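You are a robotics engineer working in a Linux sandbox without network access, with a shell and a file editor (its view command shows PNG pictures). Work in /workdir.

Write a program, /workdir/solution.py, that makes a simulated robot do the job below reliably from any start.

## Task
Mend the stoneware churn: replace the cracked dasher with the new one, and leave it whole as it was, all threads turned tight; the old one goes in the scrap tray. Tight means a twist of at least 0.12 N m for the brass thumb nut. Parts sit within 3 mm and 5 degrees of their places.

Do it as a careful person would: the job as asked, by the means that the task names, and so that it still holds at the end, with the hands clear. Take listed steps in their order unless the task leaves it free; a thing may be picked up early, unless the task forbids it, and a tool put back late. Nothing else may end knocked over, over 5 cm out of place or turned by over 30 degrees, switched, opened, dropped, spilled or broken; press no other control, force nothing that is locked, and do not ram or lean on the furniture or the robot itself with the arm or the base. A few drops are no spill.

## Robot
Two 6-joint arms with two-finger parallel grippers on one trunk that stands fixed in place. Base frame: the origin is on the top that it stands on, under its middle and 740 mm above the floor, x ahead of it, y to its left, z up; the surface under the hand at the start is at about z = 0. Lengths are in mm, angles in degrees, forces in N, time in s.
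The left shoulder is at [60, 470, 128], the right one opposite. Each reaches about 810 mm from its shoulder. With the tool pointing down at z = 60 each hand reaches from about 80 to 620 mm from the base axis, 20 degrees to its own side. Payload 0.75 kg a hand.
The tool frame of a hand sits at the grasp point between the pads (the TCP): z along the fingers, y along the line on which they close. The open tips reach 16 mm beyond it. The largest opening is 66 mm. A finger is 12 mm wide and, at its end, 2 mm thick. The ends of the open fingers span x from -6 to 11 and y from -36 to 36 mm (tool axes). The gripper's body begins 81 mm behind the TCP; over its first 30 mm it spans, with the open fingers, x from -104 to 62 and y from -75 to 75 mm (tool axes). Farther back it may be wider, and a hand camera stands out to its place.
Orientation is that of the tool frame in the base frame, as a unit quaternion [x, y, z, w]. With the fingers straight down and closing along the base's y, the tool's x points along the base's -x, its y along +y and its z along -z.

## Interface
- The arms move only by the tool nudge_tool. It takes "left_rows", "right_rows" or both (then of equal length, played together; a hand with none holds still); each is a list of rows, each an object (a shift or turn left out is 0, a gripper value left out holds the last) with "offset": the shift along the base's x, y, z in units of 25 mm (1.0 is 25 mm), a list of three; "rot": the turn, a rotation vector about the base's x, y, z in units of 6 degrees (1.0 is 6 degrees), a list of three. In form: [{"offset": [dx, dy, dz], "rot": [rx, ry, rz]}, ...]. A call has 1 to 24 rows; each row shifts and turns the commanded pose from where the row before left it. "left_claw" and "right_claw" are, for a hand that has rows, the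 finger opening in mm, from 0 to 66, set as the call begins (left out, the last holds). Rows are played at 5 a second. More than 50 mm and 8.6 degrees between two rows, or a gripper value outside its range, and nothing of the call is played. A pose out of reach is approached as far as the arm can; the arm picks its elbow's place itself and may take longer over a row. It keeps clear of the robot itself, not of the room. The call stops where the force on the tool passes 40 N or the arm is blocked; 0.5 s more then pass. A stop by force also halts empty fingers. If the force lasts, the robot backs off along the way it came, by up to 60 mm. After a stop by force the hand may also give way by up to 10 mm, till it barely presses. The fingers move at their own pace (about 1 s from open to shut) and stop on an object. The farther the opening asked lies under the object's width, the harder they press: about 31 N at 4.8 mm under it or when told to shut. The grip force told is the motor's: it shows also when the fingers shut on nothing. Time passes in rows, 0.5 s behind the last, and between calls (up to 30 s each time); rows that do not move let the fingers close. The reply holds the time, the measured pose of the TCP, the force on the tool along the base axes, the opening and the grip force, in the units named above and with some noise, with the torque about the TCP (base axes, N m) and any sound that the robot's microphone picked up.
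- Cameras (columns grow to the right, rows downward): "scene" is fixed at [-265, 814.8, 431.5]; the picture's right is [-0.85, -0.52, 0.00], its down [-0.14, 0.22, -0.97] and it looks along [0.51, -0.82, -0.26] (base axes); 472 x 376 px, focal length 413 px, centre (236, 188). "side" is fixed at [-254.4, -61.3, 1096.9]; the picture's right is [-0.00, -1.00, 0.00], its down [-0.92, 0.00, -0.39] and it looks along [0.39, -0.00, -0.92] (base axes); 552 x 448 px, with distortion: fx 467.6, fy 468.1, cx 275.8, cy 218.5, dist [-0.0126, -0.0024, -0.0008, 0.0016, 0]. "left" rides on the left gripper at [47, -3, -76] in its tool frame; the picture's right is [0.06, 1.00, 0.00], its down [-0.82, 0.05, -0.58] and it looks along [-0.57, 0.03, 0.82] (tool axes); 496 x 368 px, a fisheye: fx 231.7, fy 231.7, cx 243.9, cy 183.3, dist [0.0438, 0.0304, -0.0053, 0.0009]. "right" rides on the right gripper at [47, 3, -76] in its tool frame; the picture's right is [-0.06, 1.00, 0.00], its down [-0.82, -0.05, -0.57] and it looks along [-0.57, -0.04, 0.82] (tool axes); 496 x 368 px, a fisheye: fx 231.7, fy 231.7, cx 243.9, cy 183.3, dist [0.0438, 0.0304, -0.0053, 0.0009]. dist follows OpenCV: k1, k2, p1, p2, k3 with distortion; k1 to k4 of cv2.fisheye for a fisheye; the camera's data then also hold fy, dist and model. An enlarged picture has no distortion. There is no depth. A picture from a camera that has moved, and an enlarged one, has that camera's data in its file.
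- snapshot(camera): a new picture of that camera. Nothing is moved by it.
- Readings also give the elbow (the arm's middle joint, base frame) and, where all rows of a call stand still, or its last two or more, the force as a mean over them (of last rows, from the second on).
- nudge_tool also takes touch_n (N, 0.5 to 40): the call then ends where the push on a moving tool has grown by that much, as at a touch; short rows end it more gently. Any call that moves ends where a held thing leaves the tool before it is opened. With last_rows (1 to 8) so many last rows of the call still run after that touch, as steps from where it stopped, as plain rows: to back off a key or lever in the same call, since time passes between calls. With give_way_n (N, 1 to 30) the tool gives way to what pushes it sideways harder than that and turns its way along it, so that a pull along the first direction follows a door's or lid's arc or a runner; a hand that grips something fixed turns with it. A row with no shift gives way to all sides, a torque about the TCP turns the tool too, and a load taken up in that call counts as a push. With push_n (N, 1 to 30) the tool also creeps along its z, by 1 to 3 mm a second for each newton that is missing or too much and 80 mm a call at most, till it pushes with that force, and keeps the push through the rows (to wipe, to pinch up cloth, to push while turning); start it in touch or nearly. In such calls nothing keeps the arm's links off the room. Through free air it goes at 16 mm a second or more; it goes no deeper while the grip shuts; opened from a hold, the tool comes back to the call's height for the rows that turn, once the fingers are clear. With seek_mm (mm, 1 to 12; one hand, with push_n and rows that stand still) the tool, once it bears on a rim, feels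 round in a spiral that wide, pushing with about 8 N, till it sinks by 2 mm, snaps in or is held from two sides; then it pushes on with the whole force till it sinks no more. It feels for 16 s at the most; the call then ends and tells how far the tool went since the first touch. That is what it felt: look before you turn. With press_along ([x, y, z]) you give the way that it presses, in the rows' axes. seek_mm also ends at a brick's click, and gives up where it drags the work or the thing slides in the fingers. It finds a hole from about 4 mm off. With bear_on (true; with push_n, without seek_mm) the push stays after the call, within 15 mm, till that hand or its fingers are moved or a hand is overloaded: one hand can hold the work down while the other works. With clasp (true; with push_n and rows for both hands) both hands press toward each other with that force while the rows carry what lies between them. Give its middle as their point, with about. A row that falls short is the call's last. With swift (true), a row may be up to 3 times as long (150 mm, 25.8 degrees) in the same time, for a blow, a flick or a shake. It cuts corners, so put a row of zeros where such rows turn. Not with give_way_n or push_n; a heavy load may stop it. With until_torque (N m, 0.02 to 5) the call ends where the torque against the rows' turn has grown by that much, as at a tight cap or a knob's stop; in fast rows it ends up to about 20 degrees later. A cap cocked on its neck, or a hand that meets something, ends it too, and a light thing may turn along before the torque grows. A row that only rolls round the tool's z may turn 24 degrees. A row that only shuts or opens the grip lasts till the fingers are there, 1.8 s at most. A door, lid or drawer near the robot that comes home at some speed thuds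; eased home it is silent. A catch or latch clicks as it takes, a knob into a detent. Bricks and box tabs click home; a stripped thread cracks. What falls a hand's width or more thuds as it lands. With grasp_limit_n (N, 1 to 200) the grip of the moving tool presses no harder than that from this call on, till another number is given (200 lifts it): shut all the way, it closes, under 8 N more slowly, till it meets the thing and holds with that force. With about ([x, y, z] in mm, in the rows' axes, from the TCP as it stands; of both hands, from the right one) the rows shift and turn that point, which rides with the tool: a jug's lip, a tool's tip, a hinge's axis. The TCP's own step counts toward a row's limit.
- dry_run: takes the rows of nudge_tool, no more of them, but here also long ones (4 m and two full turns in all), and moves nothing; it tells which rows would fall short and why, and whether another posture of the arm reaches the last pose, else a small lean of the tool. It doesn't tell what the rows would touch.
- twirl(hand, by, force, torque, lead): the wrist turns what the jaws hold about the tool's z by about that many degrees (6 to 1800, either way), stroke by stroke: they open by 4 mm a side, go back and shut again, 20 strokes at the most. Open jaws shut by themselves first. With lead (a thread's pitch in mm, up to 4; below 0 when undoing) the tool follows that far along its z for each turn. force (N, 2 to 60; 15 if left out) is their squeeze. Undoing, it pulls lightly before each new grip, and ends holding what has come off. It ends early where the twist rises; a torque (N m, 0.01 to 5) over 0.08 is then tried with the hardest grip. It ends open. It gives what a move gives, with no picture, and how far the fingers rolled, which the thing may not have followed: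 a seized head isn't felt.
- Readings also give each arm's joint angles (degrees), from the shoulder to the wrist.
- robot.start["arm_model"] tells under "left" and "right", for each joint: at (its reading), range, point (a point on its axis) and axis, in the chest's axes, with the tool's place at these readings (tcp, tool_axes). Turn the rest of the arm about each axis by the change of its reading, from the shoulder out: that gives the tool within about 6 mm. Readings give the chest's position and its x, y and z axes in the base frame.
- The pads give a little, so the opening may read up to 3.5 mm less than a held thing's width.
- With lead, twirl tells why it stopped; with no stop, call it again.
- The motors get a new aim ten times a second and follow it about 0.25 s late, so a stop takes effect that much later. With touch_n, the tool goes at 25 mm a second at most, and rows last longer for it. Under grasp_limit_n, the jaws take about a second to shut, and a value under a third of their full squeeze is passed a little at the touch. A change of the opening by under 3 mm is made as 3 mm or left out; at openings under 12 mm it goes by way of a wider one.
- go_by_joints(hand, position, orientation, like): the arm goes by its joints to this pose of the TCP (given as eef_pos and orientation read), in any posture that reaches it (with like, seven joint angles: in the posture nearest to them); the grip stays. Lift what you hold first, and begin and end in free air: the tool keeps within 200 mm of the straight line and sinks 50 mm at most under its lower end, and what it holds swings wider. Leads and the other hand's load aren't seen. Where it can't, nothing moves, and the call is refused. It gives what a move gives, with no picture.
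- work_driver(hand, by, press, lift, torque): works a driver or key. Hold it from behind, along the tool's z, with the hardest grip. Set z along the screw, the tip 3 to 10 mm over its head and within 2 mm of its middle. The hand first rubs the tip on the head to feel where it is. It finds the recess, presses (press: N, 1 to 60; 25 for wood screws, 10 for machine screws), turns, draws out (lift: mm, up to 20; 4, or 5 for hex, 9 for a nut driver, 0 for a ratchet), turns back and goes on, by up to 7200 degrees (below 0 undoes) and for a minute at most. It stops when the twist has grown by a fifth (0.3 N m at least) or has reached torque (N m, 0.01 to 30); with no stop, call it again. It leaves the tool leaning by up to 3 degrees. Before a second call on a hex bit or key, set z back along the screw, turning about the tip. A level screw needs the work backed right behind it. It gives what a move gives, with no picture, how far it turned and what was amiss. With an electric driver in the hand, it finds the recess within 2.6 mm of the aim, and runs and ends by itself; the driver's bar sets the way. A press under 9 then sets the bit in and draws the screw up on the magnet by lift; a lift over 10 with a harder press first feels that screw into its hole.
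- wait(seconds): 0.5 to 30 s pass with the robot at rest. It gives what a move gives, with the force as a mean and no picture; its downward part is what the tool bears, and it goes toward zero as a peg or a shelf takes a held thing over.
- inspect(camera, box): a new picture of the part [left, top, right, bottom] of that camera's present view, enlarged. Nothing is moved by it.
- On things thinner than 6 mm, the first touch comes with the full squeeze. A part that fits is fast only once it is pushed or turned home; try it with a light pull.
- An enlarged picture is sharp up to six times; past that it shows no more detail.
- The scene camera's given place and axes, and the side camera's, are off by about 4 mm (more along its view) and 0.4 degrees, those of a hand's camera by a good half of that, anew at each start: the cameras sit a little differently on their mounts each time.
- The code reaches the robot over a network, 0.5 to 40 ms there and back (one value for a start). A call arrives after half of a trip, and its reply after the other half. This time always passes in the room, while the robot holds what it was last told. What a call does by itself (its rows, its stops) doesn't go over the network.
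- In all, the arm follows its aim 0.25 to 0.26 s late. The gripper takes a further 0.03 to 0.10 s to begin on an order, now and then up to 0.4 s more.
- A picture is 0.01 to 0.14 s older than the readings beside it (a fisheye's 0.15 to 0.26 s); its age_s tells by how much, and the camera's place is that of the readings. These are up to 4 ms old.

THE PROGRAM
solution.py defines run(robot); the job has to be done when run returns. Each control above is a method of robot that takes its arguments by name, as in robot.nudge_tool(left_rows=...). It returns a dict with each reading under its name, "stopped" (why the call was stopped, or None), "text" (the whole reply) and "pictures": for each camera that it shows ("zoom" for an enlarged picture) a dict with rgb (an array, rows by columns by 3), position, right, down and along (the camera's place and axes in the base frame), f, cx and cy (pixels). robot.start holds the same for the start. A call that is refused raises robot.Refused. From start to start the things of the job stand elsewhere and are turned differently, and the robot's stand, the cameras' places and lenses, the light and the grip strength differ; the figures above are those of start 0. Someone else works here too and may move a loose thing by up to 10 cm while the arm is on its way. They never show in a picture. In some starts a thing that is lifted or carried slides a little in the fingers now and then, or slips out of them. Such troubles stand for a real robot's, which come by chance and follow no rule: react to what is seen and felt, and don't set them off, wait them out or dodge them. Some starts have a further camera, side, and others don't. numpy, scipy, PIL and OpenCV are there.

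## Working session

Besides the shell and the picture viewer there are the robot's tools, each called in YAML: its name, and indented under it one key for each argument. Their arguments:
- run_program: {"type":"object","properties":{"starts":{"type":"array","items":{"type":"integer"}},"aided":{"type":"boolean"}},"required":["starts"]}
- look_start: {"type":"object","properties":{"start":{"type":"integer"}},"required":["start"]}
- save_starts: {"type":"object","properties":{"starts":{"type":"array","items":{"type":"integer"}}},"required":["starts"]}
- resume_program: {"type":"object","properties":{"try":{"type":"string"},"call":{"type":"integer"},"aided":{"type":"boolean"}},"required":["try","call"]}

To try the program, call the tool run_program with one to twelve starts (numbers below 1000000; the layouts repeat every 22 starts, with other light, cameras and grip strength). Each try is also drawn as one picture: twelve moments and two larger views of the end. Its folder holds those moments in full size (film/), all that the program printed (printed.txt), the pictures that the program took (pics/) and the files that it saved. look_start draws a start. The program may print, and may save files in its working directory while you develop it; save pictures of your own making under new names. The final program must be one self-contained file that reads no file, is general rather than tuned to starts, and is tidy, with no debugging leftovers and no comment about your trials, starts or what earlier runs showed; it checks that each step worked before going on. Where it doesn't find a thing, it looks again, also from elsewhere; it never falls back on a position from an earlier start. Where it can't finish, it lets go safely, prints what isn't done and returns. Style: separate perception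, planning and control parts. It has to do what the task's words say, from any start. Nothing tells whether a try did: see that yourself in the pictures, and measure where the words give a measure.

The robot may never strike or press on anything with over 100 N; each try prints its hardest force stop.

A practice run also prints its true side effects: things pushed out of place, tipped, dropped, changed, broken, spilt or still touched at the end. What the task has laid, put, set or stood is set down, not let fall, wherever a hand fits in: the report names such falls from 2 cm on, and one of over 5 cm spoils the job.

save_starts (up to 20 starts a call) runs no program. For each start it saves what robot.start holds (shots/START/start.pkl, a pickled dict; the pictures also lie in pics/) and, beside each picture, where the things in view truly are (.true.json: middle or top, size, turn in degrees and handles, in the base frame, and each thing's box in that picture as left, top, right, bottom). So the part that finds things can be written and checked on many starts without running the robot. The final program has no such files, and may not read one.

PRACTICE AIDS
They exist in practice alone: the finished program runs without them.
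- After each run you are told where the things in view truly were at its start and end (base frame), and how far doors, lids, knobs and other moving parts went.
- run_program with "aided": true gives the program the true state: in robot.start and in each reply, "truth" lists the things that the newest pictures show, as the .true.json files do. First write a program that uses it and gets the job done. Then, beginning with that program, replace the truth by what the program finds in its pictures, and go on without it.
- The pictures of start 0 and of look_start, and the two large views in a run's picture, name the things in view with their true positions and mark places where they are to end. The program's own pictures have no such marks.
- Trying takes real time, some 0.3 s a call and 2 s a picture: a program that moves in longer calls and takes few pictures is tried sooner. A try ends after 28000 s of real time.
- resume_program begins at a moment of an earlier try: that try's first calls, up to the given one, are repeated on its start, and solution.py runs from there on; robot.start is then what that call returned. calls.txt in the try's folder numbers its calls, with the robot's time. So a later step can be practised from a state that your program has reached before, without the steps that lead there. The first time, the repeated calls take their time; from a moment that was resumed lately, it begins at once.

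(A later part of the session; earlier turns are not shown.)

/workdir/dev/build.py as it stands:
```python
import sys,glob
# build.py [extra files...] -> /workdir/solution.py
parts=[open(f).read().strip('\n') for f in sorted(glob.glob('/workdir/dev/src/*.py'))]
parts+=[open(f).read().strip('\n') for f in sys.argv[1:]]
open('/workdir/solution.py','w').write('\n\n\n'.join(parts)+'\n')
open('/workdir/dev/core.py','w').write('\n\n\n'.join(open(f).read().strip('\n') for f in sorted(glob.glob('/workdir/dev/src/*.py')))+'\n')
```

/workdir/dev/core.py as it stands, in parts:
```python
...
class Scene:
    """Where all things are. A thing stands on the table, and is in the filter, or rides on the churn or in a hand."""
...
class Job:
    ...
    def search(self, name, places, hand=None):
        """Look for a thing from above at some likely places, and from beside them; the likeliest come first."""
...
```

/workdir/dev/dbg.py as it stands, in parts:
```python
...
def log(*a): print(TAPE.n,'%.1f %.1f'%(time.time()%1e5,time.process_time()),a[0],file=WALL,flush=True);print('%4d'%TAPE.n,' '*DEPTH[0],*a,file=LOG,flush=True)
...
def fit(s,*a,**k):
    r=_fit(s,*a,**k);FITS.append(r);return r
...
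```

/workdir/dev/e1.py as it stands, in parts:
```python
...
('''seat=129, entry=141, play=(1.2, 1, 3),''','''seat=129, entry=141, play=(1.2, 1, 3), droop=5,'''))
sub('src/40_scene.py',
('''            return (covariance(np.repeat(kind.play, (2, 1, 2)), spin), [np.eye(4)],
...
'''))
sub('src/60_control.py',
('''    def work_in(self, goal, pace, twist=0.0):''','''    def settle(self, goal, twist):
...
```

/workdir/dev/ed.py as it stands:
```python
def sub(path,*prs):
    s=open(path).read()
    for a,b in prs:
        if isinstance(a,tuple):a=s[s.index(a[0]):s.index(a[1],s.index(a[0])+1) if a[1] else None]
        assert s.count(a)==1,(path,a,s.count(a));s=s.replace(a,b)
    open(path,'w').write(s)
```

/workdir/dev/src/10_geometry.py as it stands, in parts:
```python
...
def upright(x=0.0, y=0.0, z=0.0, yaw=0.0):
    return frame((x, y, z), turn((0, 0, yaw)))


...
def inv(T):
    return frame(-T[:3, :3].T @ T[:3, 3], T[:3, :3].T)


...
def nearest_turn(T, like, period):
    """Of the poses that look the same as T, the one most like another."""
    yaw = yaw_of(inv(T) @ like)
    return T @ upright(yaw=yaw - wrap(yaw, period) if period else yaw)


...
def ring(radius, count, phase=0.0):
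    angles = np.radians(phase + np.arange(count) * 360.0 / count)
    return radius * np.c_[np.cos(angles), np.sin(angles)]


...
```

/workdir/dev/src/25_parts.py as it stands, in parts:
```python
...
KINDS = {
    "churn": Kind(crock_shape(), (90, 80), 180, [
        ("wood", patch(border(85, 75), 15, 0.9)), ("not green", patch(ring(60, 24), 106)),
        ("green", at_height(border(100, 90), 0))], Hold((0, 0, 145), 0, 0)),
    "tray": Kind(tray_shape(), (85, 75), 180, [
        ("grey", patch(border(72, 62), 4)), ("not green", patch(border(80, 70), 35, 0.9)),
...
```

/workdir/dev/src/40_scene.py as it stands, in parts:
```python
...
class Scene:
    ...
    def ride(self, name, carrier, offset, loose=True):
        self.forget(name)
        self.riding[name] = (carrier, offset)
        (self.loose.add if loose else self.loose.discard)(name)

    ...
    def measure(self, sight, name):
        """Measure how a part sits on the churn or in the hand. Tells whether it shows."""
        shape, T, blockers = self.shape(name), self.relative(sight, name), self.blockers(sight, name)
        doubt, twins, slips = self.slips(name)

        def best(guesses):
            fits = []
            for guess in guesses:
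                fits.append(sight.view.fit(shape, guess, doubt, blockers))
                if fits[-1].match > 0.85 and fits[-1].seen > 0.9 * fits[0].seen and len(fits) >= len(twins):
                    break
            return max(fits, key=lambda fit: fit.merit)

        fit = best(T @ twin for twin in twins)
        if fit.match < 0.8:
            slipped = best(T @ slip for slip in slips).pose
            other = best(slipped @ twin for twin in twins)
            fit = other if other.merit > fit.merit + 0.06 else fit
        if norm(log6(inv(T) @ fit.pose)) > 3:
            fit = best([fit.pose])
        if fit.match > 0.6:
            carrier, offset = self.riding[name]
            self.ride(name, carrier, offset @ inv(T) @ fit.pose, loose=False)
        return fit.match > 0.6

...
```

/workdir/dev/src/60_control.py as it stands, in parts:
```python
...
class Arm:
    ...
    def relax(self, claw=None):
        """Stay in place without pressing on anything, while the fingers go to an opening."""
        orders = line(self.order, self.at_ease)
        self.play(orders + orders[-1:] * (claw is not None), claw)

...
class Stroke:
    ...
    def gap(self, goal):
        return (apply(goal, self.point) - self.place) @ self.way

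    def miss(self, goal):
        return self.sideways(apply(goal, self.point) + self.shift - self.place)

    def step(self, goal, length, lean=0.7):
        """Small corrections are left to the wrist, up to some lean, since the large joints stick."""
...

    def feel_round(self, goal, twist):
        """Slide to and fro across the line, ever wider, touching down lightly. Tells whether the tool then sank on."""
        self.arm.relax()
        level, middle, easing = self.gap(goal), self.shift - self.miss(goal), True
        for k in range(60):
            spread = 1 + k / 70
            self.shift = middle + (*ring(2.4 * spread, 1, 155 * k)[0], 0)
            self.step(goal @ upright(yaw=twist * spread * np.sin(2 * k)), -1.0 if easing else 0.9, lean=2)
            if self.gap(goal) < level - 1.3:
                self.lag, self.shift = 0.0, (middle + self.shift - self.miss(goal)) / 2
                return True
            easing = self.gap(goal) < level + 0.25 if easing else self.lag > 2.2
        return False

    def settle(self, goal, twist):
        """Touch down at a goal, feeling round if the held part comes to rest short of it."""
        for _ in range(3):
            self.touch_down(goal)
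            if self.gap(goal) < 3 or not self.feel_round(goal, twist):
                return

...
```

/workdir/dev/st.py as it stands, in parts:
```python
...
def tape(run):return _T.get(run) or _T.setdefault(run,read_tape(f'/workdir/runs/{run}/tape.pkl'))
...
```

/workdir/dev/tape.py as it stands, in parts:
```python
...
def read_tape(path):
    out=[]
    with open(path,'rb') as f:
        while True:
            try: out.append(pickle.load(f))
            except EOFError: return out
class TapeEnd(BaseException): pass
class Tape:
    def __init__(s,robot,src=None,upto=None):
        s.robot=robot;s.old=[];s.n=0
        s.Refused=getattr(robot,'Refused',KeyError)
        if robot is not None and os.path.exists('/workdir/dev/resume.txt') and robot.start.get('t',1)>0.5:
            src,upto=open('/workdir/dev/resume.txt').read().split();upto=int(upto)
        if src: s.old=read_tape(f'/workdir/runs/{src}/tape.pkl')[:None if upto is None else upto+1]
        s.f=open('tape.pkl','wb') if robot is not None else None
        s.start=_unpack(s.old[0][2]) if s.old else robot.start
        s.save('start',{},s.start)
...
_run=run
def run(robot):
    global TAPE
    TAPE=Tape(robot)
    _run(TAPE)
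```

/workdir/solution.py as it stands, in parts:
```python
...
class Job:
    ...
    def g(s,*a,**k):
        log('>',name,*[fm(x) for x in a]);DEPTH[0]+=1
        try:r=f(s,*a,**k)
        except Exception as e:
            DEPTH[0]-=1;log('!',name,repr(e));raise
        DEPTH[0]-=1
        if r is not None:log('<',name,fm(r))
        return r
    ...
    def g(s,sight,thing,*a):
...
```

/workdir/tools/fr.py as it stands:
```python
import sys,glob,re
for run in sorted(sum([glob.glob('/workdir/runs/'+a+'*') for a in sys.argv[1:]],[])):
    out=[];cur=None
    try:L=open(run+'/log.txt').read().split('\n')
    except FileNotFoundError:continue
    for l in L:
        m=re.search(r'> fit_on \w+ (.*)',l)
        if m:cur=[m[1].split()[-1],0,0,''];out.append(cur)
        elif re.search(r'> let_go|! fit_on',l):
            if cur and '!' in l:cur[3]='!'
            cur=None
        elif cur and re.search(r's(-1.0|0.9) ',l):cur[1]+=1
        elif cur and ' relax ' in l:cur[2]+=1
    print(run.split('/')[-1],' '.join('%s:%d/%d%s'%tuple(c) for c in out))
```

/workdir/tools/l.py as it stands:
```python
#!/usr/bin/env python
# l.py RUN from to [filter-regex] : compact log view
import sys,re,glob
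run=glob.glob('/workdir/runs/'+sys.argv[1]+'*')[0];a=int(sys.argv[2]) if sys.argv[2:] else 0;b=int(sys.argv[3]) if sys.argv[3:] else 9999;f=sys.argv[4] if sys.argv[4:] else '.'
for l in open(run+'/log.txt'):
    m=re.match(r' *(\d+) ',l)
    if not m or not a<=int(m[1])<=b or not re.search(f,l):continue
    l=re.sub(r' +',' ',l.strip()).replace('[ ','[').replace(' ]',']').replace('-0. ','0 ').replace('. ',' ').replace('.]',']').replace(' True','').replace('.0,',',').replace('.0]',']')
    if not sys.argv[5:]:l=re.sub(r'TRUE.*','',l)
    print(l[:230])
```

```bash
cd /workdir && n=$(grep 'fit_on .* new dasher' runs/071_start61/log.txt | head -1 | awk '{print $1}'); python tools/l.py 071_start61 $((n-1)) $((n+160)) | cut -c1-130 | awk 'NR<45 || NR%3==0'
```

```text
221  r pause <[135.4 22.9 143.5]|-78 t0.9> F [1 1 -6] Tz 0.01 op 20.5
222 # measure new dasher m 0.89 s 0.64 <[135.9 20.8 58.6]|137 t0.8> d [-0.7 -0.5 0.7 0.1 0.4 89.9] off <[0.9 -0.1 84.9]|144 t0.1>
222 > fit_on right new dasher
222 > regard right churn <[106.7 -163.4 261.8]|-118 t0.1>
222 > face right churn <[106.7 -163.4 261.8]|-118 t0.1> None
223  r travel <[106 -162.2 260]|-162 t0.4> F [1 11 4] Tz 0.00 op 20.5
224 # observe churn m 0.90 s 0.73 <[106.2 -164.4 -0.1]|98 t0.0> d [0 0.1 0 0 0 -0.1]
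224 < regard sight
225  r travel <[107 -163.5 251.9]|-118 t0.1> F [2 10 4] Tz -0.02 op 20.5
226 # measure new dasher m 0.99 s 0.64 <[106.5 -164.5 167]|98 t0.0> d [0.1 0.1 0 0 0 -0] off <[0.9 0 84.9]|144 t0.1>
227 # observe churn m 0.91 s 0.62 <[106.1 -164.5 -0.1]|98 t0.0> d [-0.2 0 0 0 0 0.2]
228  r s6.1 <[105.8 -162.9 245.7]|-117 t0.3> [1 9 3] gap 3.9 [1.1 -0.8] lag 0.0 push -2
229  r s3.4 <[106.2 -162.8 241.8]|-117 t0.2> [2 10 5] gap -0.0 [0.6 -0.8] lag 0.0 push -1
230  r s0.0 <[107.5 -164.3 241.4]|-117 t0.4> [2 8 1] gap 126.6 [-1.3 1.1] lag 0.0 push -4
231  r s0.0 <[106.6 -163 240.3]|-117 t0.1> [1 10 3] gap 125.5 [0.1 -0.7] lag 0.0 push -2
232  r s0.0 <[106.2 -163.9 240.5]|-117 t0.2> [1 6 0] gap 125.7 [0.6 0.4] lag 0.0 push -5
233  r s0.0 <[106.7 -164 240.6]|-117 t0.1> [0 4 -2] gap 125.8 [-0.1 0.4] lag 0.0 push -8
234  r s2.0 <[107.4 -163.2 239.7]|-118 t0.3> [0 8 4] gap 31.8 [-1.2 -0.6] lag 1.0 push -1
235  r s2.0 <[106.6 -163.8 236.3]|-117 t0.1> [2 10 3] gap 28.5 [0 0.2] lag 0.0 push -3
236  r s2.0 <[106.3 -163.2 235.3]|-117 t0.2> [0 8 4] gap 27.5 [0.4 -0.8] lag 1.0 push -1
237  r s2.0 <[106.8 -163.7 231.6]|-117 t0.1> [1 9 5] gap 23.8 [-0.3 0] lag 0.0 push -0
238  r s2.0 <[106 -163.1 229.9]|-117 t0.3> [0 8 4] gap 22.1 [0.9 -0.9] lag 0.3 push -2
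239  r s2.0 <[107.5 -163.5 228.1]|-117 t0.3> [1 8 4] gap 20.2 [-1.3 -0.3] lag 0.5 push -1
240  r s2.0 <[107.4 -164 227.2]|-117 t0.4> [2 8 7] gap 19.3 [-1.3 0] lag 1.6 push 2
241  r s2.0 <[107.5 -164.1 227.1]|-117 t0.6> [2 7 9] gap 19.3 [-1.1 -0.4] lag 3.5 push 3
242  r relax <[107.5 -164 227.2]|-117 t0.7> F [-2 -3 -4] Tz -0.03 op 20.5
243  r s-1.0 <[107.8 -164.6 227.5]|-117 t0.6> [-2 -5 -7] gap 19.7 [-1.6 0.2] lag 0.0 push -13 aim [-3.4 -0.6]
244  r s-1.0 <[105.8 -162.9 228.7]|-117 t1.0> [-2 -7 -5] gap 20.8 [1.2 -2.2] lag 0.0 push -11 aim [1.2 -1.7]
245  r s0.9 <[107.8 -164.7 228.8]|-117 t0.6> [0 4 2] gap 21.0 [-1.6 0.3] lag 1.0 push -3 aim [-2.6 1.2]
246  r s0.9 <[107 -163.2 227.2]|-117 t0.9> [0 2 7] gap 19.3 [-0.5 -1.8] lag 0.3 push 2 aim [-0.4 -3.1]
247  r s0.9 <[107 -163.9 226.9]|-117 t0.6> [0 10 9] gap 19.1 [-0.5 -0.7] lag 1.0 push 4 aim [-0.6 1.8]
248  r s0.9 <[107.7 -163 226.8]|-117 t1.0> [0 7 10] gap 19.0 [-1.6 -2] lag 1.7 push 4 aim [-2.5 -2.8]
249  r s0.9 <[106.7 -164.6 226.9]|-117 t0.6> [1 8 13] gap 19.1 [0.1 0.1] lag 2.7 push 8 aim [1.2 0.7]
250  r s-1.0 <[108.4 -164.1 227]|-118 t0.7> [-1 -6 -5] gap 19.2 [-2.3 -0.5] lag 0.0 push -10 aim [-3.7 -0.9]
251  r s-1.0 <[106.2 -163.7 227.3]|-117 t0.9> [-1 -6 -6] gap 19.4 [0.8 -1.2] lag 0.0 push -11 aim [1.5 -1.6]
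252  r s-1.0 <[108.2 -165 228.5]|-117 t0.4> [-2 -5 -7] gap 20.7 [-2 0.8] lag 0.0 push -13 aim [-2.9 1.3]
253  r s0.9 <[107.1 -162.9 228.2]|-117 t1.0> [2 1 4] gap 20.4 [-0.5 -2.3] lag 0.6 push -1 aim [-0.1 -3.2]
254  r s0.9 <[106.4 -165.2 226.9]|-118 t0.4> [1 6 4] gap 19.1 [0.5 1] lag 0.2 push -2 aim [-0.8 2.1]
255  r s0.9 <[107.6 -163 226.7]|-117 t0.9> [-1 0 8] gap 18.9 [-1.3 -1.9] lag 0.9 push 2 aim [-2.4 -3.1]
256  r s0.9 <[106.5 -164.7 226.7]|-117 t0.4> [2 3 1] gap 18.8 [0.2 0.4] lag 1.8 push -4 aim [1.3 1]
257  r s0.9 <[106.8 -164.2 226.6]|-117 t0.6> [-2 2 10] gap 18.8 [-0.3 -0.4] lag 2.7 push 4 aim [-3.9 -1.2]
258  r s-1.0 <[106.8 -162.5 226.9]|-117 t1.1> [-1 -6 -6] gap 19.1 [-0.3 -2.9] lag 0.0 push -12 aim [1.8 -1.4]
259  r s-1.0 <[107.8 -163.6 227.9]|-117 t0.9> [-2 -2 -5] gap 20.1 [-1.8 -1.2] lag 0.0 push -10 aim [-3.3 1.2]
260  r s0.9 <[106.6 -161.9 227.5]|-117 t1.3> [0 2 3] gap 19.7 [-0.2 -3.7] lag 0.5 push -2 aim [0.2 -3.4]
261  r s0.9 <[107.1 -165.2 226.5]|-118 t0.4> [0 5 3] gap 18.7 [-0.6 1] lag 0.4 push -3 aim [-1 2.4]
264  r s2.0 <[106.6 -165.4 225.8]|-117 t0.4> [0 5 17] gap 17.9 [0.1 1.1] lag 1.9 push 11 aim [-0.6 0.1]
267  r s-1.0 <[106.4 -165.5 226]|-117 t0.5> [0 -3 -5] gap 18.2 [0.2 1.1] lag 0.0 push -10 aim [2.3 0.2]
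270  r s0.9 <[105.9 -166.6 225.7]|-118 t0.6> [1 6 6] gap 17.9 [0.9 2] lag 2.4 push 1 aim [0.6 3.7]
273  r s0.9 <[106.7 -165.8 225.4]|-117 t0.8> [-2 3 9] gap 17.6 [-0.2 0.9] lag 0.2 push 4 aim [-2.5 1]
276  r s0.9 <[107 -165.3 225]|-117 t1.1> [2 4 17] gap 17.1 [-0.5 0] lag 2.4 push 12 aim [1.1 -1.4]
279  r s-1.0 <[106.5 -166 225.8]|-117 t0.8> [0 -6 -7] gap 18.0 [0.2 1] lag 0.0 push -12 aim [2.4 2.8]
282  r s0.9 <[105.8 -165.9 225.2]|-117 t0.9> [-2 5 7] gap 17.3 [1.3 1.1] lag 1.1 push 2 aim [-2.1 3.1]
285  r s-1.0 <[107.5 -165 224.7]|-117 t1.5> [-1 -5 0] gap 16.9 [-1.3 -0.8] lag 0.0 push -5 aim [-1.2 -1.6]
288  r s0.9 <[105.1 -165.2 225.3]|-117 t1.2> [1 0 5] gap 17.5 [2.1 -0.2] lag 0.1 push -1 aim [3.2 0.6]
291  r s0.9 <[106.5 -167.3 224.4]|-117 t0.6> [2 7 15] gap 16.6 [0 2.7] lag 1.9 push 10 aim [-0.2 4.4]
294  r s-1.0 <[105.8 -167.8 224.5]|-117 t0.5> [0 -3 -5] gap 16.7 [1 3.3] lag 0.0 push -10 aim [2.4 2.1]
297  r s0.9 <[105.9 -168.1 224.2]|-117 t0.4> [1 6 3] gap 16.3 [0.8 3.8] lag 0.3 push -2 aim [0.6 5.6]
300  r s0.9 <[106 -167.5 224.1]|-117 t0.8> [-1 2 12] gap 16.3 [0.2 2.8] lag 2.9 push 6 aim [-2.4 2.9]
303  r s0.9 <[105.6 -166.1 226.2]|-117 t1.2> [0 -1 2] gap 18.4 [1 0.6] lag 0.9 push -3 aim [1.1 0.6]
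306  r s0.9 <[105.6 -168.5 223.8]|-117 t0.5> [2 4 7] gap 16.0 [0.9 4.1] lag 1.2 push 1 aim [2.5 4.8]
309  r s-1.0 <[105.5 -168.7 223.7]|-118 t0.8> [-1 -4 -7] gap 15.8 [0.5 4] lag 0.0 push -12 aim [-2.1 5]
312  r s0.9 <[107 -166.7 223.9]|-117 t1.4> [0 2 9] gap 16.1 [-1.6 1.3] lag 0.0 push 3 aim [-1.1 0.4]
315  r s0.9 <[105.8 -167.5 223]|-117 t1.5> [2 3 14] gap 15.2 [0.6 1.6] lag 1.8 push 8 aim [3.3 2.6]
318  r relax <[105.9 -166.9 223.1]|-117 t0.6> F [0 0 2] Tz 0.00 op 19.4
321  r s0.9 <[106 -167.3 223.6]|-117 t0.5> [0 6 4] gap 15.8 [0.4 2.9] lag 1.0 push -2 aim [-1 4.2]
324  r s0.9 <[106.6 -166.4 222.7]|-117 t1.2> [1 5 15] gap 14.9 [-0.2 0.9] lag 2.7 push 9 aim [-0.9 0.2]
327  r s0.9 <[104.6 -166 224]|-117 t1.3> [1 0 4] gap 16.1 [2.2 0.4] lag 0.5 push -2 aim [3.1 1.4]
330  r s0.9 <[105.8 -168.2 222.7]|-117 t0.7> [1 6 9] gap 14.8 [0.8 3.4] lag 1.9 push 3 aim [0.8 5.1]
333  r s-1.0 <[106.6 -167.6 222.7]|-117 t1.0> [-2 -8 -4] gap 14.9 [-0.4 2.4] lag 0.0 push -10 aim [-2.3 1.8]
336  r s0.9 <[105 -165.9 222.4]|-117 t1.4> [0 4 11] gap 14.6 [1.5 0.1] lag 0.0 push 4 aim [1.8 -0.4]
339  r s0.9 <[105.7 -168.5 221.3]|-117 t0.9> [2 8 13] gap 13.5 [1 3.5] lag 1.6 push 7 aim [2.9 4.3]
342  r s-1.0 <[105.5 -169.1 221.4]|-117 t0.8> [-2 -3 -7] gap 13.6 [1.2 4.2] lag 0.0 push -14 aim [-1.2 3.7]
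345  r s0.9 <[105.7 -167.7 221.2]|-117 t1.3> [2 3 12] gap 13.4 [0.9 2.1] lag 0.9 push 5 aim [1.8 1.3]
348  r s2.0 <[104.8 -168.4 215.5]|-117 t0.8> [-1 -2 3] gap 7.7 [1.4 3.7] lag 0.4 push -3 aim [1.5 3.8]
351  r s2.0 <[104.9 -168.1 207.7]|-117 t0.3> [-1 -1 5] gap -0.1 [1.4 4] lag 0.0 push -2 aim [1.5 3.8]
354  r relax <[105.9 -165.4 182]|-118 t1.5> F [2 2 -3] Tz -0.01 op 19.4
357  r s0.9 <[106.1 -165.2 182.3]|-117 t1.7> [0 6 0] gap 61.4 [-0.4 -0.8] lag 1.4 push -7 aim [-1.5 1.5]
360  r s0.9 <[106 -165 180.8]|-117 t1.7> [-1 0 3] gap 60.0 [-0.1 -1] lag 2.7 push -4 aim [-1.4 -2.5]
363  r s-1.0 <[106.1 -165.4 183.3]|-118 t1.4> [1 -3 -5] gap 62.5 [0 -0.3] lag 0.0 push -11 aim [2.6 -1.3]
366  r s0.9 <[106 -165.5 180.7]|-117 t1.6> [3 11 6] gap 59.9 [0 -0.5] lag 0.4 push -0 aim [0.3 2.4]
369  r s16.0 <[106.4 -163.7 146.2]|-117 t0.7> [0 1 4] gap 25.4 [0.2 -1.1] lag 0.0 push -2 aim [-0.1 -0.6]
372  r s2.6 <[107.2 -163.5 121]|-118 t0.7> [0 1 4] gap 0.2 [-0.9 -1.2] lag 0.0 push -2 aim [-0.1 -0.6]
375  r s3.0 <[106.3 -163.6 110.9]|-117 t0.5> [1 2 4] gap 1.1 [0.1 -0.8] lag 0.0 push -2 aim [-0.1 -0.6]
377  r let_go <[106.1 -164.7 166.6]|-117 t0.4> F [-1 0 -6] Tz -0.01 op 41.4
379 < attempt
379 > take_hold right lid <[201.8 -327.6 36.5]|-135 t0.0>
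382  r s25.0 <[202.7 -328 80.9]|-135 t0.4> [1 0 6] gap 44.4 [-0.8 0.2] lag 0.0 push -0
```

```bash
cd /workdir && cat > tools/fr2.py <<'EOF'
import sys,glob,re,numpy as np
rows=[]
for run in sorted(sum([glob.glob('/workdir/runs/'+a+'*') for a in sys.argv[1:]],[])):
    try:L=open(run+'/log.txt').read().split('\n')
    except FileNotFoundError:continue
    part=None;S=[]
    def flush():
        i=0
        while i<len(S):
            if S[i][0] in(-1.0,0.9) and i:
                j=i
                while j<len(S) and S[j][0] in(-1.0,0.9):j+=1
                rows.append((part,run.split('/')[-1],j-i,S[i-1][1],S[i-1][2],S[j-1][2],np.mean([s[2] for s in S[j:j+3]],0) if j<len(S) else None,S[j+1][1] if j+1<len(S) else 0));i=j
            else:i+=1
    for l in L:
        m=re.search(r'> fit_on \w+ (.*)',l)
        if m:part=m[1].split()[-1];S=[]
        elif re.search(r'> let_go|! fit_on',l):
            if part:flush()
            part=None
        elif part:
            m=re.search(r' s(-?\d+\.\d) <.*gap (\S+) \[ *(\S+) +(\S+) *\]',l)
            if m:S.append((float(m[1]),float(m[2]),np.array([float(m[3]),float(m[4])])))
np.set_printoptions(precision=1,suppress=True)
for r in sorted(rows,key=lambda r:r[0]):print(r[0],r[1][:3],r[1][-2:],'n',r[2],'gap',r[3],'stuck',r[4],'sank',r[5],'then',r[6],r[7])
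EOF
python tools/fr2.py 05 06 070 071 | cut -c1-110
```

```text
crank 069 34 n 3 gap 7.6 stuck [-0.2 -0.4] sank [0.6 0.8] then [0.3 0.4] 2.9
crank 070 22 n 4 gap 9.6 stuck [-0.5 -0.3] sank [-0.6 -1.4] then [-0.3 -0.6] 4.5
crank 070 40 n 7 gap 9.9 stuck [ 0.2 -0.4] sank [1.5 0.1] then [ 0.9 -0.4] 4.2
crank 070 48 n 60 gap 9.5 stuck [-0.3 -0.1] sank [ 1.1 -2. ] then [ 0.2 -0.6] 2.9
crank 070 53 n 5 gap 6.9 stuck [-0.2  0.2] sank [-0.7  1.7] then [-0.5  0.9] 1.3
crank 070 56 n 46 gap 10.0 stuck [0.3 0.3] sank [ 2.  -0.9] then [1.6 0.2] 4.1
crank 070 59 n 22 gap 9.8 stuck [-0.7 -0.7] sank [-0.6 -1.4] then [-0.5 -0.9] 4.0
crank 071 60 n 7 gap 9.9 stuck [-0.4  1.9] sank [1.2 1.8] then [0.4 2.1] 4.8
crank 071 61 n 5 gap 9.7 stuck [-0.8 -0.1] sank [-0.9  0.7] then [-0.7  0.2] 6.1
crank 071 62 n 6 gap 10.3 stuck [-0.2 -0.3] sank [-0.  -1.4] then [ 0.2 -0.9] 2.2
crank 071 69 n 3 gap 1.1 stuck [-0.2 -0.1] sank [-2.2  1.3] then [-2.   0.7] 10.4
crank 071 69 n 6 gap 10.4 stuck [-1.7  0.9] sank [-0.7  1.1] then [-0.6  0.9] 6.5
crank 071 69 n 16 gap 5.4 stuck [-0.7  0.8] sank [1.1 0.5] then [0.6 0.2] 5.3
crank 071 70 n 6 gap 10.1 stuck [-0.4  0.3] sank [-1.1 -0.8] then [-1.1 -0.5] 4.6
crank 071 70 n 3 gap 6.4 stuck [-0.2 -0.4] sank [-1.  1.] then [-0.6  0. ] -0.9
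dasher 070 41 n 6 gap 18.8 stuck [-0.8 -0.7] sank [-1.5 -1.5] then [-1.1 -1.5] 11.1
dasher 070 46 n 4 gap 17.2 stuck [-0.1 -0.3] sank [ 0.  -0.8] then [-0.5 -0.6] 1.9
dasher 070 48 n 6 gap 19.4 stuck [ 0.4 -0.6] sank [-0.8  0.3] then [-0.2 -0.6] 13.1
dasher 071 61 n 21 gap 19.3 stuck [-1.1 -0.4] sank [-0.1  0.9] then [0.1 1.1] 18.0
dasher 071 61 n 49 gap 17.9 stuck [0.1 1.1] sank [0.6 1.6] then [0.5 2.3] 15.4
dasher 071 61 n 21 gap 15.4 stuck [0.6 2.3] sank [1.  3.5] then [1.7 3.8] 13.6
dasher 071 61 n 6 gap 13.5 stuck [1.2 3.7] sank [1.7 3.8] then [1.5 4. ] 4.5
dasher 071 61 n 13 gap 61.7 stuck [ 0.2 -0.6] sank [-0.4 -0.8] then [-0.4 -0.9] 25.4
dasher 071 67 n 21 gap 18.8 stuck [-1.7  1.2] sank [-0.2  3.7] then [-1.5  3. ] 17.1
dasher 071 67 n 37 gap 17.0 stuck [-0.8  3.4] sank [0.5 2.5] then [-0.1  3. ] 15.8
dasher 071 67 n 53 gap 15.8 stuck [0.3 3.6] sank [0.2 0.8] then [-0.1  1.8] 8.2
lid 069 34 n 4 gap 6.0 stuck [ 0.3 -0.8] sank [ 1.3 -1.6] then [ 0.6 -1. ] 1.0
lid 070 40 n 24 gap 5.9 stuck [0.1 0. ] sank [0.4 0.8] then [0.3 0.2] 1.2
lid 070 41 n 6 gap 5.9 stuck [-0.2  0.1] sank [-1.2  0.5] then [-0.7  0.2] -1.0
lid 070 46 n 4 gap 8.5 stuck [-0.4 -0.2] sank [ 1.3 -2.3] then [ 0.8 -1.2] 6.4
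lid 070 46 n 6 gap 6.4 stuck [ 1. -1.] sank [ 1.9 -2.2] then [ 1.2 -1.7] 2.1
lid 070 48 n 9 gap 5.9 stuck [-0.9  0. ] sank [ 0.2 -0.9] then [-0.5  0.1] 8.2
lid 070 53 n 4 gap 6.3 stuck [0.2 0. ] sank [ 0.7 -3.2] then [ 0.1 -2.5] 7.2
lid 070 56 n 3 gap 5.8 stuck [ 0.1 -0.3] sank [0.  0.3] then [-0.5 -0.4] 6.2
lid 070 58 n 6 gap 6.3 stuck [0.1 0.2] sank [ 0.9 -1.2] then [ 0.8 -0.4] -0.3
lid 070 59 n 17 gap 5.8 stuck [-0.9 -0.4] sank [-1.1  0.5] then [-1.2  0.4] 7.2
lid 071 63 n 8 gap 6.3 stuck [-0.2 -0.4] sank [-1.2 -0. ] then [-0.8 -1.3] 8.1
lid 071 63 n 6 gap 1.3 stuck [-0.1  0.2] sank [-1.3 -0.8] then [-0.6  0.1] 16.0
lid 071 63 n 6 gap 5.9 stuck [-1.  -0.5] sank [-2.1 -0.5] then [-1.   0.1] 5.6
lid 071 65 n 9 gap 6.6 stuck [-0.7  0.6] sank [ 1.1 -0.3] then [ 0.1 -0. ] 2.0
lid 071 68 n 23 gap 6.6 stuck [-0.3 -0. ] sank [ 1.  -1.4] then [ 0.8 -1.1] 6.0
nut 071 63 n 5 gap 2.6 stuck [ 1.  -0.2] sank [-0.1 -0.2] then [-0.3 -0.5] 0
nut 071 65 n 10 gap 2.6 stuck [-0.8 -0.7] sank [-0.1  1.1] then [0.5 1.1] 4.9
nut 071 69 n 7 gap 4.6 stuck [-0.1  0.4] sank [0.7 0.3] then [0.2 0.5] -0.2
```

```bash
cd /workdir/dev && cat > e2.py <<'EOF'
from ed import sub
sub('src/60_control.py',
(('''    def feel_round(self, goal, twist):''','''    def settle('''),
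'''    def feel_round(self, goal, twist):
        """Slide to and fro across the line, touching down lightly. Tells whether the tool then sank on.

        By turns, it sweeps widely round the place where it caught, and narrowly round the line itself.
        """
        self.arm.relax()
        level, caught, easing = self.gap(goal), self.shift - self.miss(goal), True
        for k in range(60):
            spread = 1 + k / 70
            middle, radius = (np.zeros(3), 0.9) if k // 10 % 2 else (caught, 2.4)
            self.shift = middle + (*ring(radius * spread, 1, 155 * k)[0], 0)
            self.step(goal @ upright(yaw=twist * spread * np.sin(2 * k)), -1.0 if easing else 0.9, lean=2)
            if self.gap(goal) < level - 1.3:
                self.lag, self.shift = 0.0, (middle + self.shift - self.miss(goal)) / 2
                return True
            easing = self.gap(goal) < level + 0.25 if easing else self.lag > 2.2
        return False

'''))
sub('src/40_scene.py',
('''            self.ride(name, carrier, offset @ inv(T) @ fit.pose, loose=False)
''','''            hexagon_only = carrier == "churn" and KINDS[name].top
            self.ride(name, carrier, offset @ inv(T) @ (nearest_turn(fit.pose, T, 60) if hexagon_only else fit.pose), loose=False)
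'''))
sub('tape.py',
("src,upto=open('/workdir/dev/resume.txt').read().split();upto=int(upto)",
 "L=open('/workdir/dev/resume.txt').read().strip().split('\\n');src,upto,stop=min((l.split() for l in L),key=lambda w:abs(read_time(w[0],int(w[1]))-robot.start['t']));upto=int(upto);s.stop=int(stop)"),
("s.robot=robot;s.old=[];s.n=0","s.robot=robot;s.old=[];s.n=0;s.stop=1e9"),
("class TapeEnd(","def read_time(src,n): return next(r['t'] for _,_,r in read_tape(f'/workdir/runs/{src}/tape.pkl')[n::-1] if 't' in r)\nclass TapeEnd("),
("            s.n+=1\n","            s.n+=1\n            if s.n>s.stop:raise TapeEnd()\n"),
("    _run(TAPE)\n","    try:_run(TAPE)\n    except TapeEnd:print('stopped for the test')\n"))
EOF
python e2.py && python build.py dbg.py tape.py && cat > resume.txt <<'EOF'
071_start66 354 9999
071_start61 241 330
071_start67 219 310
071_start65 283 330
EOF
sed -n 352,358p ../runs/071_start66/calls.txt | cut -c1-120; sed -n 240,243p ../runs/071_start61/calls.txt | cut -c1-120
```

```text
352 528.9 s inspect
353 531.6 s nudge_tool
354 532.4 s go_by_joints
355 533.7 s nudge_tool
356 534.6 s nudge_tool
357 535.6 s nudge_tool
358 536.4 s nudge_tool
240 348.4 s nudge_tool
241 349.1 s nudge_tool
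242 349.8 s nudge_tool
243 350.5 s nudge_tool
```

```bash
cd /workdir/dev && cat > t_replay.py <<'EOF'
# does the present build make the same calls as a recorded run, up to call n?
import sys,os,types,shutil
run,n=sys.argv[1],int(sys.argv[2]);d=f'/tmp/tr_{run}';shutil.rmtree(d,ignore_errors=True);os.makedirs(d);os.chdir(d)
m=types.ModuleType('sol');sys.modules['sol']=m;g=m.__dict__
exec(compile(open('/workdir/solution.py').read(),'solution.py','exec'),g)
g['TAPE']=g['Tape'](None,run,n)
try:g['_run'](g['TAPE'])
except g['TapeEnd']:pass
print(run,'reached',g['TAPE'].n,open('log.txt').read().strip().split('\n')[-1][:150])
EOF
export OMP_NUM_THREADS=1 OPENBLAS_NUM_THREADS=1; (python t_replay.py 071_start66 354; python t_replay.py 071_start61 241) & (python t_replay.py 071_start67 219; python t_replay.py 071_start65 283); wait
```

```text
071_start67 reached 220  219     . l s2.0 <[220.7  91.2 228.2]|125 t19.7> [ 2 -4 14] gap 18.8 [-1.7  1.1] lag 1.9 push 7
Setback: the new dasher doesn't show where it was.
AssertionError: (228, 'nudge_tool', 'snapshot')
071_start66 reached 228 AssertionError: (228, 'nudge_tool', 'snapshot')
071_start61 reached 242  241     . r s2.0 <[ 107.5 -164.1  227.1]|-117 t0.6> [2 7 9] gap 19.3 [-1.1 -0.4] lag 3.5 push 3
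AssertionError: (174, 'nudge_tool', 'snapshot')
071_start65 reached 174 AssertionError: (174, 'nudge_tool', 'snapshot')
```

```bash
cd /workdir/dev && cat > x_old.py <<'EOF'
_slips=Scene.slips
def slips(s,name):
    KINDS['crank'].droop=0 if TAPE.n<len(TAPE.old)-1 else 5
    return _slips(s,name)
Scene.slips=slips
EOF
python build.py dbg.py tape.py x_old.py; export OMP_NUM_THREADS=1 OPENBLAS_NUM_THREADS=1; python t_replay.py 071_start66 354 & python t_replay.py 071_start65 283; wait
```

```text
071_start65 reached 284  283     . l s3.0 <[204.   77.4 144.5]|112 t0.2> [-2 -3 11] gap 9.0 [0.2 1.4] lag 3.2 push 6 aim [ 0.3 -0. ]
Setback: the new dasher doesn't show where it was.
Setback: the hand was stopped on its way.
071_start66 reached 355  353    > withdraw left
```

resume_program:
  try: "071_start66"
  call: 354

```text
start 66: the program ran to its end; ended at 926 s after 225 calls; force stops 0; side effects: none; picture: runs/072_start66/film.png
truly, at the start (base frame, mm): stoneware churn middle [148.0, 242.0, 77.0], turned -92.0 degrees; new dasher middle [197.0, -1.0, 56.0], turned -63.0 degrees; wooden churn lid middle [148.0, 242.0, 114.0], turned -92.0 degrees; red churn crank middle [147.0, 216.0, 149.0], turned -92.0 degrees; brass thumb nut middle [148.0, 242.0, 148.0], turned -92.0 degrees; crock scrap top [103.0, -232.0, 4.0], turned -74.0 degrees; scrap tray middle [103.0, -232.0, 18.0], turned -74.0 degrees
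truly, at the end (base frame, mm): stoneware churn middle [149.0, 246.0, 77.0], turned -90.0 degrees; new dasher middle [149.0, 246.0, 86.0], turned -88.0 degrees; wooden churn lid middle [149.0, 245.0, 114.0], turned -87.0 degrees; red churn crank middle [150.0, 220.0, 149.0], turned -89.0 degrees; brass thumb nut middle [149.0, 246.0, 148.0], turned -10.0 degrees; cracked dasher middle [103.0, -229.0, 60.0], turned -118.0 degrees; crock scrap top [103.0, -231.0, 4.0], turned -74.0 degrees; scrap tray middle [103.0, -231.0, 18.0], turned -74.0 degrees
Setback: the new dasher doesn't show where it was.
Setback: the hand was stopped on its way.
Setback: the crank doesn't show where it was.
Setback: the crank doesn't show where it should.
The churn is mended.
```

resume_program:
  try: "071_start61"
  call: 241

```text
start 61: the program ran to its end; ended at 456 s after 89 calls; force stops 0; side effects: crock crank is still touched; picture: runs/073_start61/film.png
truly, at the start (base frame, mm): stoneware churn middle [106.0, -166.0, 77.0], turned 97.0 degrees; new dasher middle [135.0, 20.0, 56.0], turned -43.0 degrees; wooden churn lid middle [106.0, -166.0, 114.0], turned 97.0 degrees; red churn crank middle [102.0, -139.0, 149.0], turned 97.0 degrees; brass thumb nut middle [106.0, -166.0, 148.0], turned 97.0 degrees; crock scrap top [86.0, 235.0, 4.0], turned 89.0 degrees; scrap tray middle [86.0, 235.0, 18.0], turned 89.0 degrees
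truly, at the end (base frame, mm): stoneware churn middle [106.0, -166.0, 77.0], turned 98.0 degrees; new dasher middle [105.0, -167.0, 86.0], turned -94.0 degrees; wooden churn lid middle [106.0, -168.0, 114.0], turned 99.0 degrees; red churn crank middle [107.0, -142.0, 235.0], turned 86.0 degrees; brass thumb nut middle [240.0, -232.0, 6.0], turned 93.0 degrees; cracked dasher middle [88.0, 223.0, 60.0], turned 44.0 degrees; crock scrap top [86.0, 235.0, 4.0], turned 89.0 degrees; leaflet middle [-175.0, -90.0, 133.0], turned 87.0 degrees
stopped for the test
```

resume_program:
  try: "071_start67"
  call: 219

```text
start 67: the program ran to its end; ended at 451 s after 91 calls; force stops 0; side effects: crock crank is still touched; picture: runs/074_start67/film.png
truly, at the start (base frame, mm): stoneware churn middle [214.0, 99.0, 77.0], turned -96.0 degrees; new dasher middle [37.0, -135.0, 56.0], turned 46.0 degrees; wooden churn lid middle [214.0, 99.0, 114.0], turned -96.0 degrees; red churn crank middle [211.0, 73.0, 149.0], turned -96.0 degrees; brass thumb nut middle [214.0, 99.0, 148.0], turned -96.0 degrees; crock scrap top [227.0, -171.0, 4.0], turned -85.0 degrees; scrap tray middle [227.0, -171.0, 18.0], turned -85.0 degrees; leaflet middle [534.0, 63.0, 133.0], turned -94.0 degrees
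truly, at the end (base frame, mm): stoneware churn middle [214.0, 99.0, 77.0], turned -96.0 degrees; new dasher middle [214.0, 100.0, 86.0], turned 86.0 degrees; wooden churn lid middle [214.0, 99.0, 114.0], turned -97.0 degrees; red churn crank middle [212.0, 74.0, 178.0], turned -94.0 degrees; brass thumb nut middle [175.0, 279.0, 6.0], turned 15.0 degrees; cracked dasher middle [230.0, -170.0, 60.0], turned -100.0 degrees; crock scrap top [227.0, -171.0, 4.0], turned -85.0 degrees; scrap tray middle [227.0, -171.0, 18.0], turned -85.0 degrees; leaflet middle [534.0, 63.0, 133.0], turned -94.0 degrees
stopped for the test
```

resume_program:
  try: "071_start65"
  call: 283

```text
start 65: the program ran to its end; ended at 467 s after 47 calls; force stops 0; side effects: crock lid is still touched; picture: runs/075_start65/film.png
truly, at the start (base frame, mm): stoneware churn middle [199.0, 78.0, 77.0], turned -69.0 degrees; new dasher middle [86.0, -183.0, 56.0], turned -74.0 degrees; wooden churn lid middle [199.0, 78.0, 114.0], turned -69.0 degrees; red churn crank middle [208.0, 54.0, 149.0], turned -69.0 degrees; brass thumb nut middle [199.0, 78.0, 148.0], turned -69.0 degrees; crock scrap top [283.0, -289.0, 4.0], turned -77.0 degrees; leaflet middle [453.0, 140.0, 133.0], turned -91.0 degrees; scrap tray middle [283.0, -289.0, 18.0], turned -77.0 degrees
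truly, at the end (base frame, mm): stoneware churn middle [199.0, 79.0, 77.0], turned -68.0 degrees; new dasher middle [200.0, 79.0, 86.0], turned -81.0 degrees; wooden churn lid middle [199.0, 79.0, 114.0], turned -55.0 degrees; red churn crank middle [254.0, 294.0, 21.0], turned -41.0 degrees; brass thumb nut middle [116.0, 233.0, 6.0], turned -62.0 degrees; cracked dasher middle [281.0, -291.0, 60.0], turned -118.0 degrees; crock scrap top [283.0, -289.0, 4.0], turned -77.0 degrees; leaflet middle [453.0, 140.0, 133.0], turned -91.0 degrees; scrap tray middle [283.0, -289.0, 18.0], turned -77.0 degrees
stopped for the test
```

```bash
cd /workdir && python tools/fr.py 073 074 075 && python tools/l.py 075_start65 281 330 | cut -c1-140
```

```text
073_start61 dasher:5/1 lid:0/0 crank:0/0
074_start67 dasher:6/1 lid:0/0 crank:0/0
075_start65 dasher:0/0 lid:53/2
281  l s5.0 <[204.3 78.2 147.3]|112 t0.3> [1 -4 5] gap 0.8 [0.1 0.4] lag 0.0 push -1 aim [0.3 -0]
282  l s3.0 <[203.9 77.9 145.2]|112 t0.3> [-1 -3 7] gap 9.7 [0.3 0.8] lag 0.9 push 2 aim [0.3 -0]
283  l s3.0 <[204 77.4 144.5]|112 t0.2> [-2 -3 11] gap 9.0 [0.2 1.4] lag 3.2 push 6 aim [0.3 -0]
284  l relax <[203.9 77.2 143.3]|112 t0.2> F [1 -3 1] Tz 0.06 op 45.2
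285  l s-1.0 <[203.8 77.1 143.4]|112 t0.5> [-1 2 -2] gap 3.0 [0.3 1.7] lag 0.0 push -8 aim [-2 1.6]
286  l s-1.0 <[201.9 77.9 144.4]|112 t0.5> [-3 6 -7] gap 3.9 [2.4 0.6] lag 0.0 push -12 aim [2.6 0.6]
287  l s0.9 <[203.4 76.5 143.3]|112 t0.7> [0 -6 6] gap 2.8 [0.5 2.5] lag 0.0 push 1 aim [-1.2 3.5]
288  l s0.9 <[203.7 77.2 143.4]|112 t0.6> [0 -9 2] gap 2.9 [0.2 1.6] lag 1.0 push -3 aim [1 -0.8]
289  l s0.9 <[203.7 76.6 143.3]|112 t0.5> [1 -6 10] gap 2.8 [0.3 2.4] lag 1.8 push 4 aim [0.8 4.1]
290  l s0.9 <[203.6 76.8 143.2]|112 t0.8> [3 -9 4] gap 2.7 [0.2 2.1] lag 2.6 push -2 aim [-1.1 -0.5]
291  l s-1.0 <[202 77.8 143]|112 t0.4> [-1 0 -3] gap 2.5 [2.2 0.8] lag 0.0 push -8 aim [2.6 2.9]
292  l s-1.0 <[203.2 77.6 143.1]|112 t0.5> [-4 7 -5] gap 2.6 [0.9 1.1] lag 0.0 push -11 aim [-2.3 1.4]
293  l s-1.0 <[202.2 77.2 143.5]|112 t0.2> [0 2 -4] gap 3.0 [2 1.6] lag 0.0 push -9 aim [2.9 0.7]
294  l s-1.0 <[203.9 76.5 144.5]|112 t0.7> [-4 10 -6] gap 4.0 [0 2.5] lag 0.0 push -11 aim [-1.5 3.6]
295  l s0.9 <[203.6 77.9 144.2]|112 t0.6> [2 -10 3] gap 3.8 [0.4 0.8] lag 0.7 push -2 aim [0.4 -1]
296  l s0.9 <[203.5 76.9 143.1]|112 t1.0> [2 -10 5] gap 2.6 [0.2 1.8] lag 0.4 push -0 aim [0.1 1]
297  l s0.9 <[203.4 77.2 143.1]|111 t1.0> [-1 -8 0] gap 2.6 [0.3 1.5] lag 1.3 push -6 aim [-0.5 -0.9]
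298  l s0.9 <[203.3 77.2 143.1]|111 t1.0> [2 -11 2] gap 2.6 [0.4 1.5] lag 2.2 push -3 aim [0.9 0.6]
299  l s-1.0 <[203.1 77.5 143.7]|112 t1.0> [-3 -2 -5] gap 3.2 [0.6 1.1] lag 0.0 push -10 aim [-1.1 -0.2]
300  l s0.9 <[203.1 77.7 143.8]|112 t1.0> [3 -17 4] gap 3.3 [0.6 0.9] lag 1.0 push -1 aim [1.1 -0.3]
301  l s0.9 <[203.2 77.4 143.5]|112 t1.2> [0 -8 4] gap 3.1 [0.4 1.3] lag 1.6 push -1 aim [-0.8 0.7]
302  l s0.9 <[203.3 77.4 143.4]|112 t1.2> [0 -15 7] gap 3.0 [0.3 1.3] lag 2.4 push 1 aim [0.5 -1]
303  l s-1.0 <[202.8 78 144.3]|112 t1.1> [-6 4 -6] gap 3.8 [0.9 0.5] lag 0.0 push -12 aim [0 1.1]
304  l s0.9 <[202.8 78 144.2]|111 t1.4> [-3 -7 0] gap 3.8 [0.7 0.5] lag 0.8 push -5 aim [-0.5 -1]
305  l s0.9 <[203.7 76.9 143.4]|112 t1.0> [0 -5 6] gap 2.9 [0 1.9] lag 0.9 push 1 aim [2.7 3.6]
306  l s0.9 <[203.8 76.9 143.3]|112 t0.8> [-2 -6 8] gap 2.8 [0 2] lag 1.7 push 3 aim [-2.6 0.8]
307  l s0.9 <[203.4 77.4 143.2]|111 t0.4> [3 -6 4] gap 2.7 [0.7 1.6] lag 2.5 push -2 aim [3.5 1.1]
308  l s-1.0 <[203.6 76.6 143.3]|112 t0.8> [-4 9 -3] gap 2.8 [0.3 2.3] lag 0.0 push -8 aim [-2.2 3.5]
309  l s-1.0 <[203.1 77.9 143.9]|112 t0.6> [-3 3 -4] gap 3.4 [0.9 0.9] lag 0.0 push -10 aim [2 -1.1]
310  l s0.9 <[203.6 75.8 144.7]|112 t0.6> [-4 9 3] gap 4.2 [0.5 3.3] lag 1.7 push -3 aim [0.1 4.9]
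311  l s0.9 <[203.6 77.6 144.6]|112 t0.6> [-2 -1 -1] gap 4.2 [0.4 1.2] lag 2.6 push -6 aim [-0.8 -1.4]
312  l s-1.0 <[202.7 76.2 144.8]|112 t0.4> [-3 7 -2] gap 4.3 [1.8 2.9] lag 0.0 push -8 aim [2.7 4]
313  l s0.9 <[204.1 76.2 144.8]|112 t0.6> [-1 -3 3] gap 4.3 [-0.1 2.8] lag 0.9 push -2 aim [-2.8 0.5]
314  l s0.9 <[203.7 77.1 143.7]|111 t0.4> [3 -4 3] gap 3.3 [0.4 1.8] lag 0.8 push -2 aim [3.7 1.3]
315  l s0.9 <[203.6 77 143.7]|111 t0.4> [0 -9 5] gap 3.2 [0.5 2] lag 1.7 push -1 aim [-1.1 0.6]
316  l s0.9 <[203.4 77.3 143.7]|112 t0.8> [1 -10 3] gap 3.2 [0.4 1.4] lag 2.5 push -2 aim [0.7 -1.1]
317  l s-1.0 <[203.3 78.5 144.5]|112 t0.9> [-5 4 -4] gap 4.0 [0.6 -0.1] lag 0.0 push -10 aim [-0.2 1.3]
318  l s0.9 <[203.3 78.6 144.4]|112 t1.0> [1 -11 4] gap 3.9 [0.5 -0.2] lag 0.8 push -2 aim [-0.3 -1.3]
319  l s0.9 <[204.1 77.8 143.4]|112 t0.6> [1 -6 8] gap 2.9 [-0.1 0.9] lag 0.7 push 3 aim [0.9 1]
320  l s0.9 <[204.1 77.9 143.2]|112 t0.6> [1 -10 8] gap 2.7 [-0.1 0.8] lag 1.4 push 2 aim [-1.2 -0.6]
321  l s0.9 <[204 78 143]|111 t0.6> [3 -10 7] gap 2.6 [0 0.7] lag 2.2 push 2 aim [1.4 -0]
322  l s0.9 <[204 77.9 143]|112 t0.6> [0 -6 8] gap 2.5 [0 0.8] lag 3.0 push 2 aim [-1.2 0.6]
323  l s-1.0 <[203.6 78.5 143.9]|112 t0.8> [-4 6 -4] gap 3.5 [0.4 0] lag 0.0 push -9 aim [0.9 -1.1]
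324  l s0.9 <[204.1 77.4 143.4]|112 t0.8> [0 -3 4] gap 2.9 [-0.2 1.2] lag 0.3 push -1 aim [-0.4 1.4]
325  l s0.9 <[204 77.9 143.2]|111 t0.8> [3 -14 8] gap 2.7 [-0.1 0.6] lag 1.0 push 3 aim [-0.3 -2.1]
326  l s0.9 <[203.7 77 142.3]|112 t0.2> [0 -3 7] gap 1.8 [0.6 2] lag 1.1 push 1 aim [2.6 4.8]
327  l s0.9 <[203.6 76.8 142.2]|112 t0.6> [-1 -1 8] gap 1.7 [0.4 2.1] lag 1.8 push 2 aim [-3 -0.3]
328  l s0.9 <[202.3 77.7 141.2]|112 t0.1> [1 -2 3] gap 0.7 [2.1 1] lag 1.7 push -3 aim [4.2 2]
329  l s3.0 <[202.5 78.1 139.1]|112 t0.4> [-1 2 6] gap 3.7 [2 0.5] lag 1.0 push 0 aim [1.2 1.3]
330  l s3.0 <[202.9 77.6 138]|111 t0.3> [0 0 15] gap 2.5 [1.4 1.1] lag 2.8 push 9 aim [1.2 1.3]
330 > let_go left lid
```

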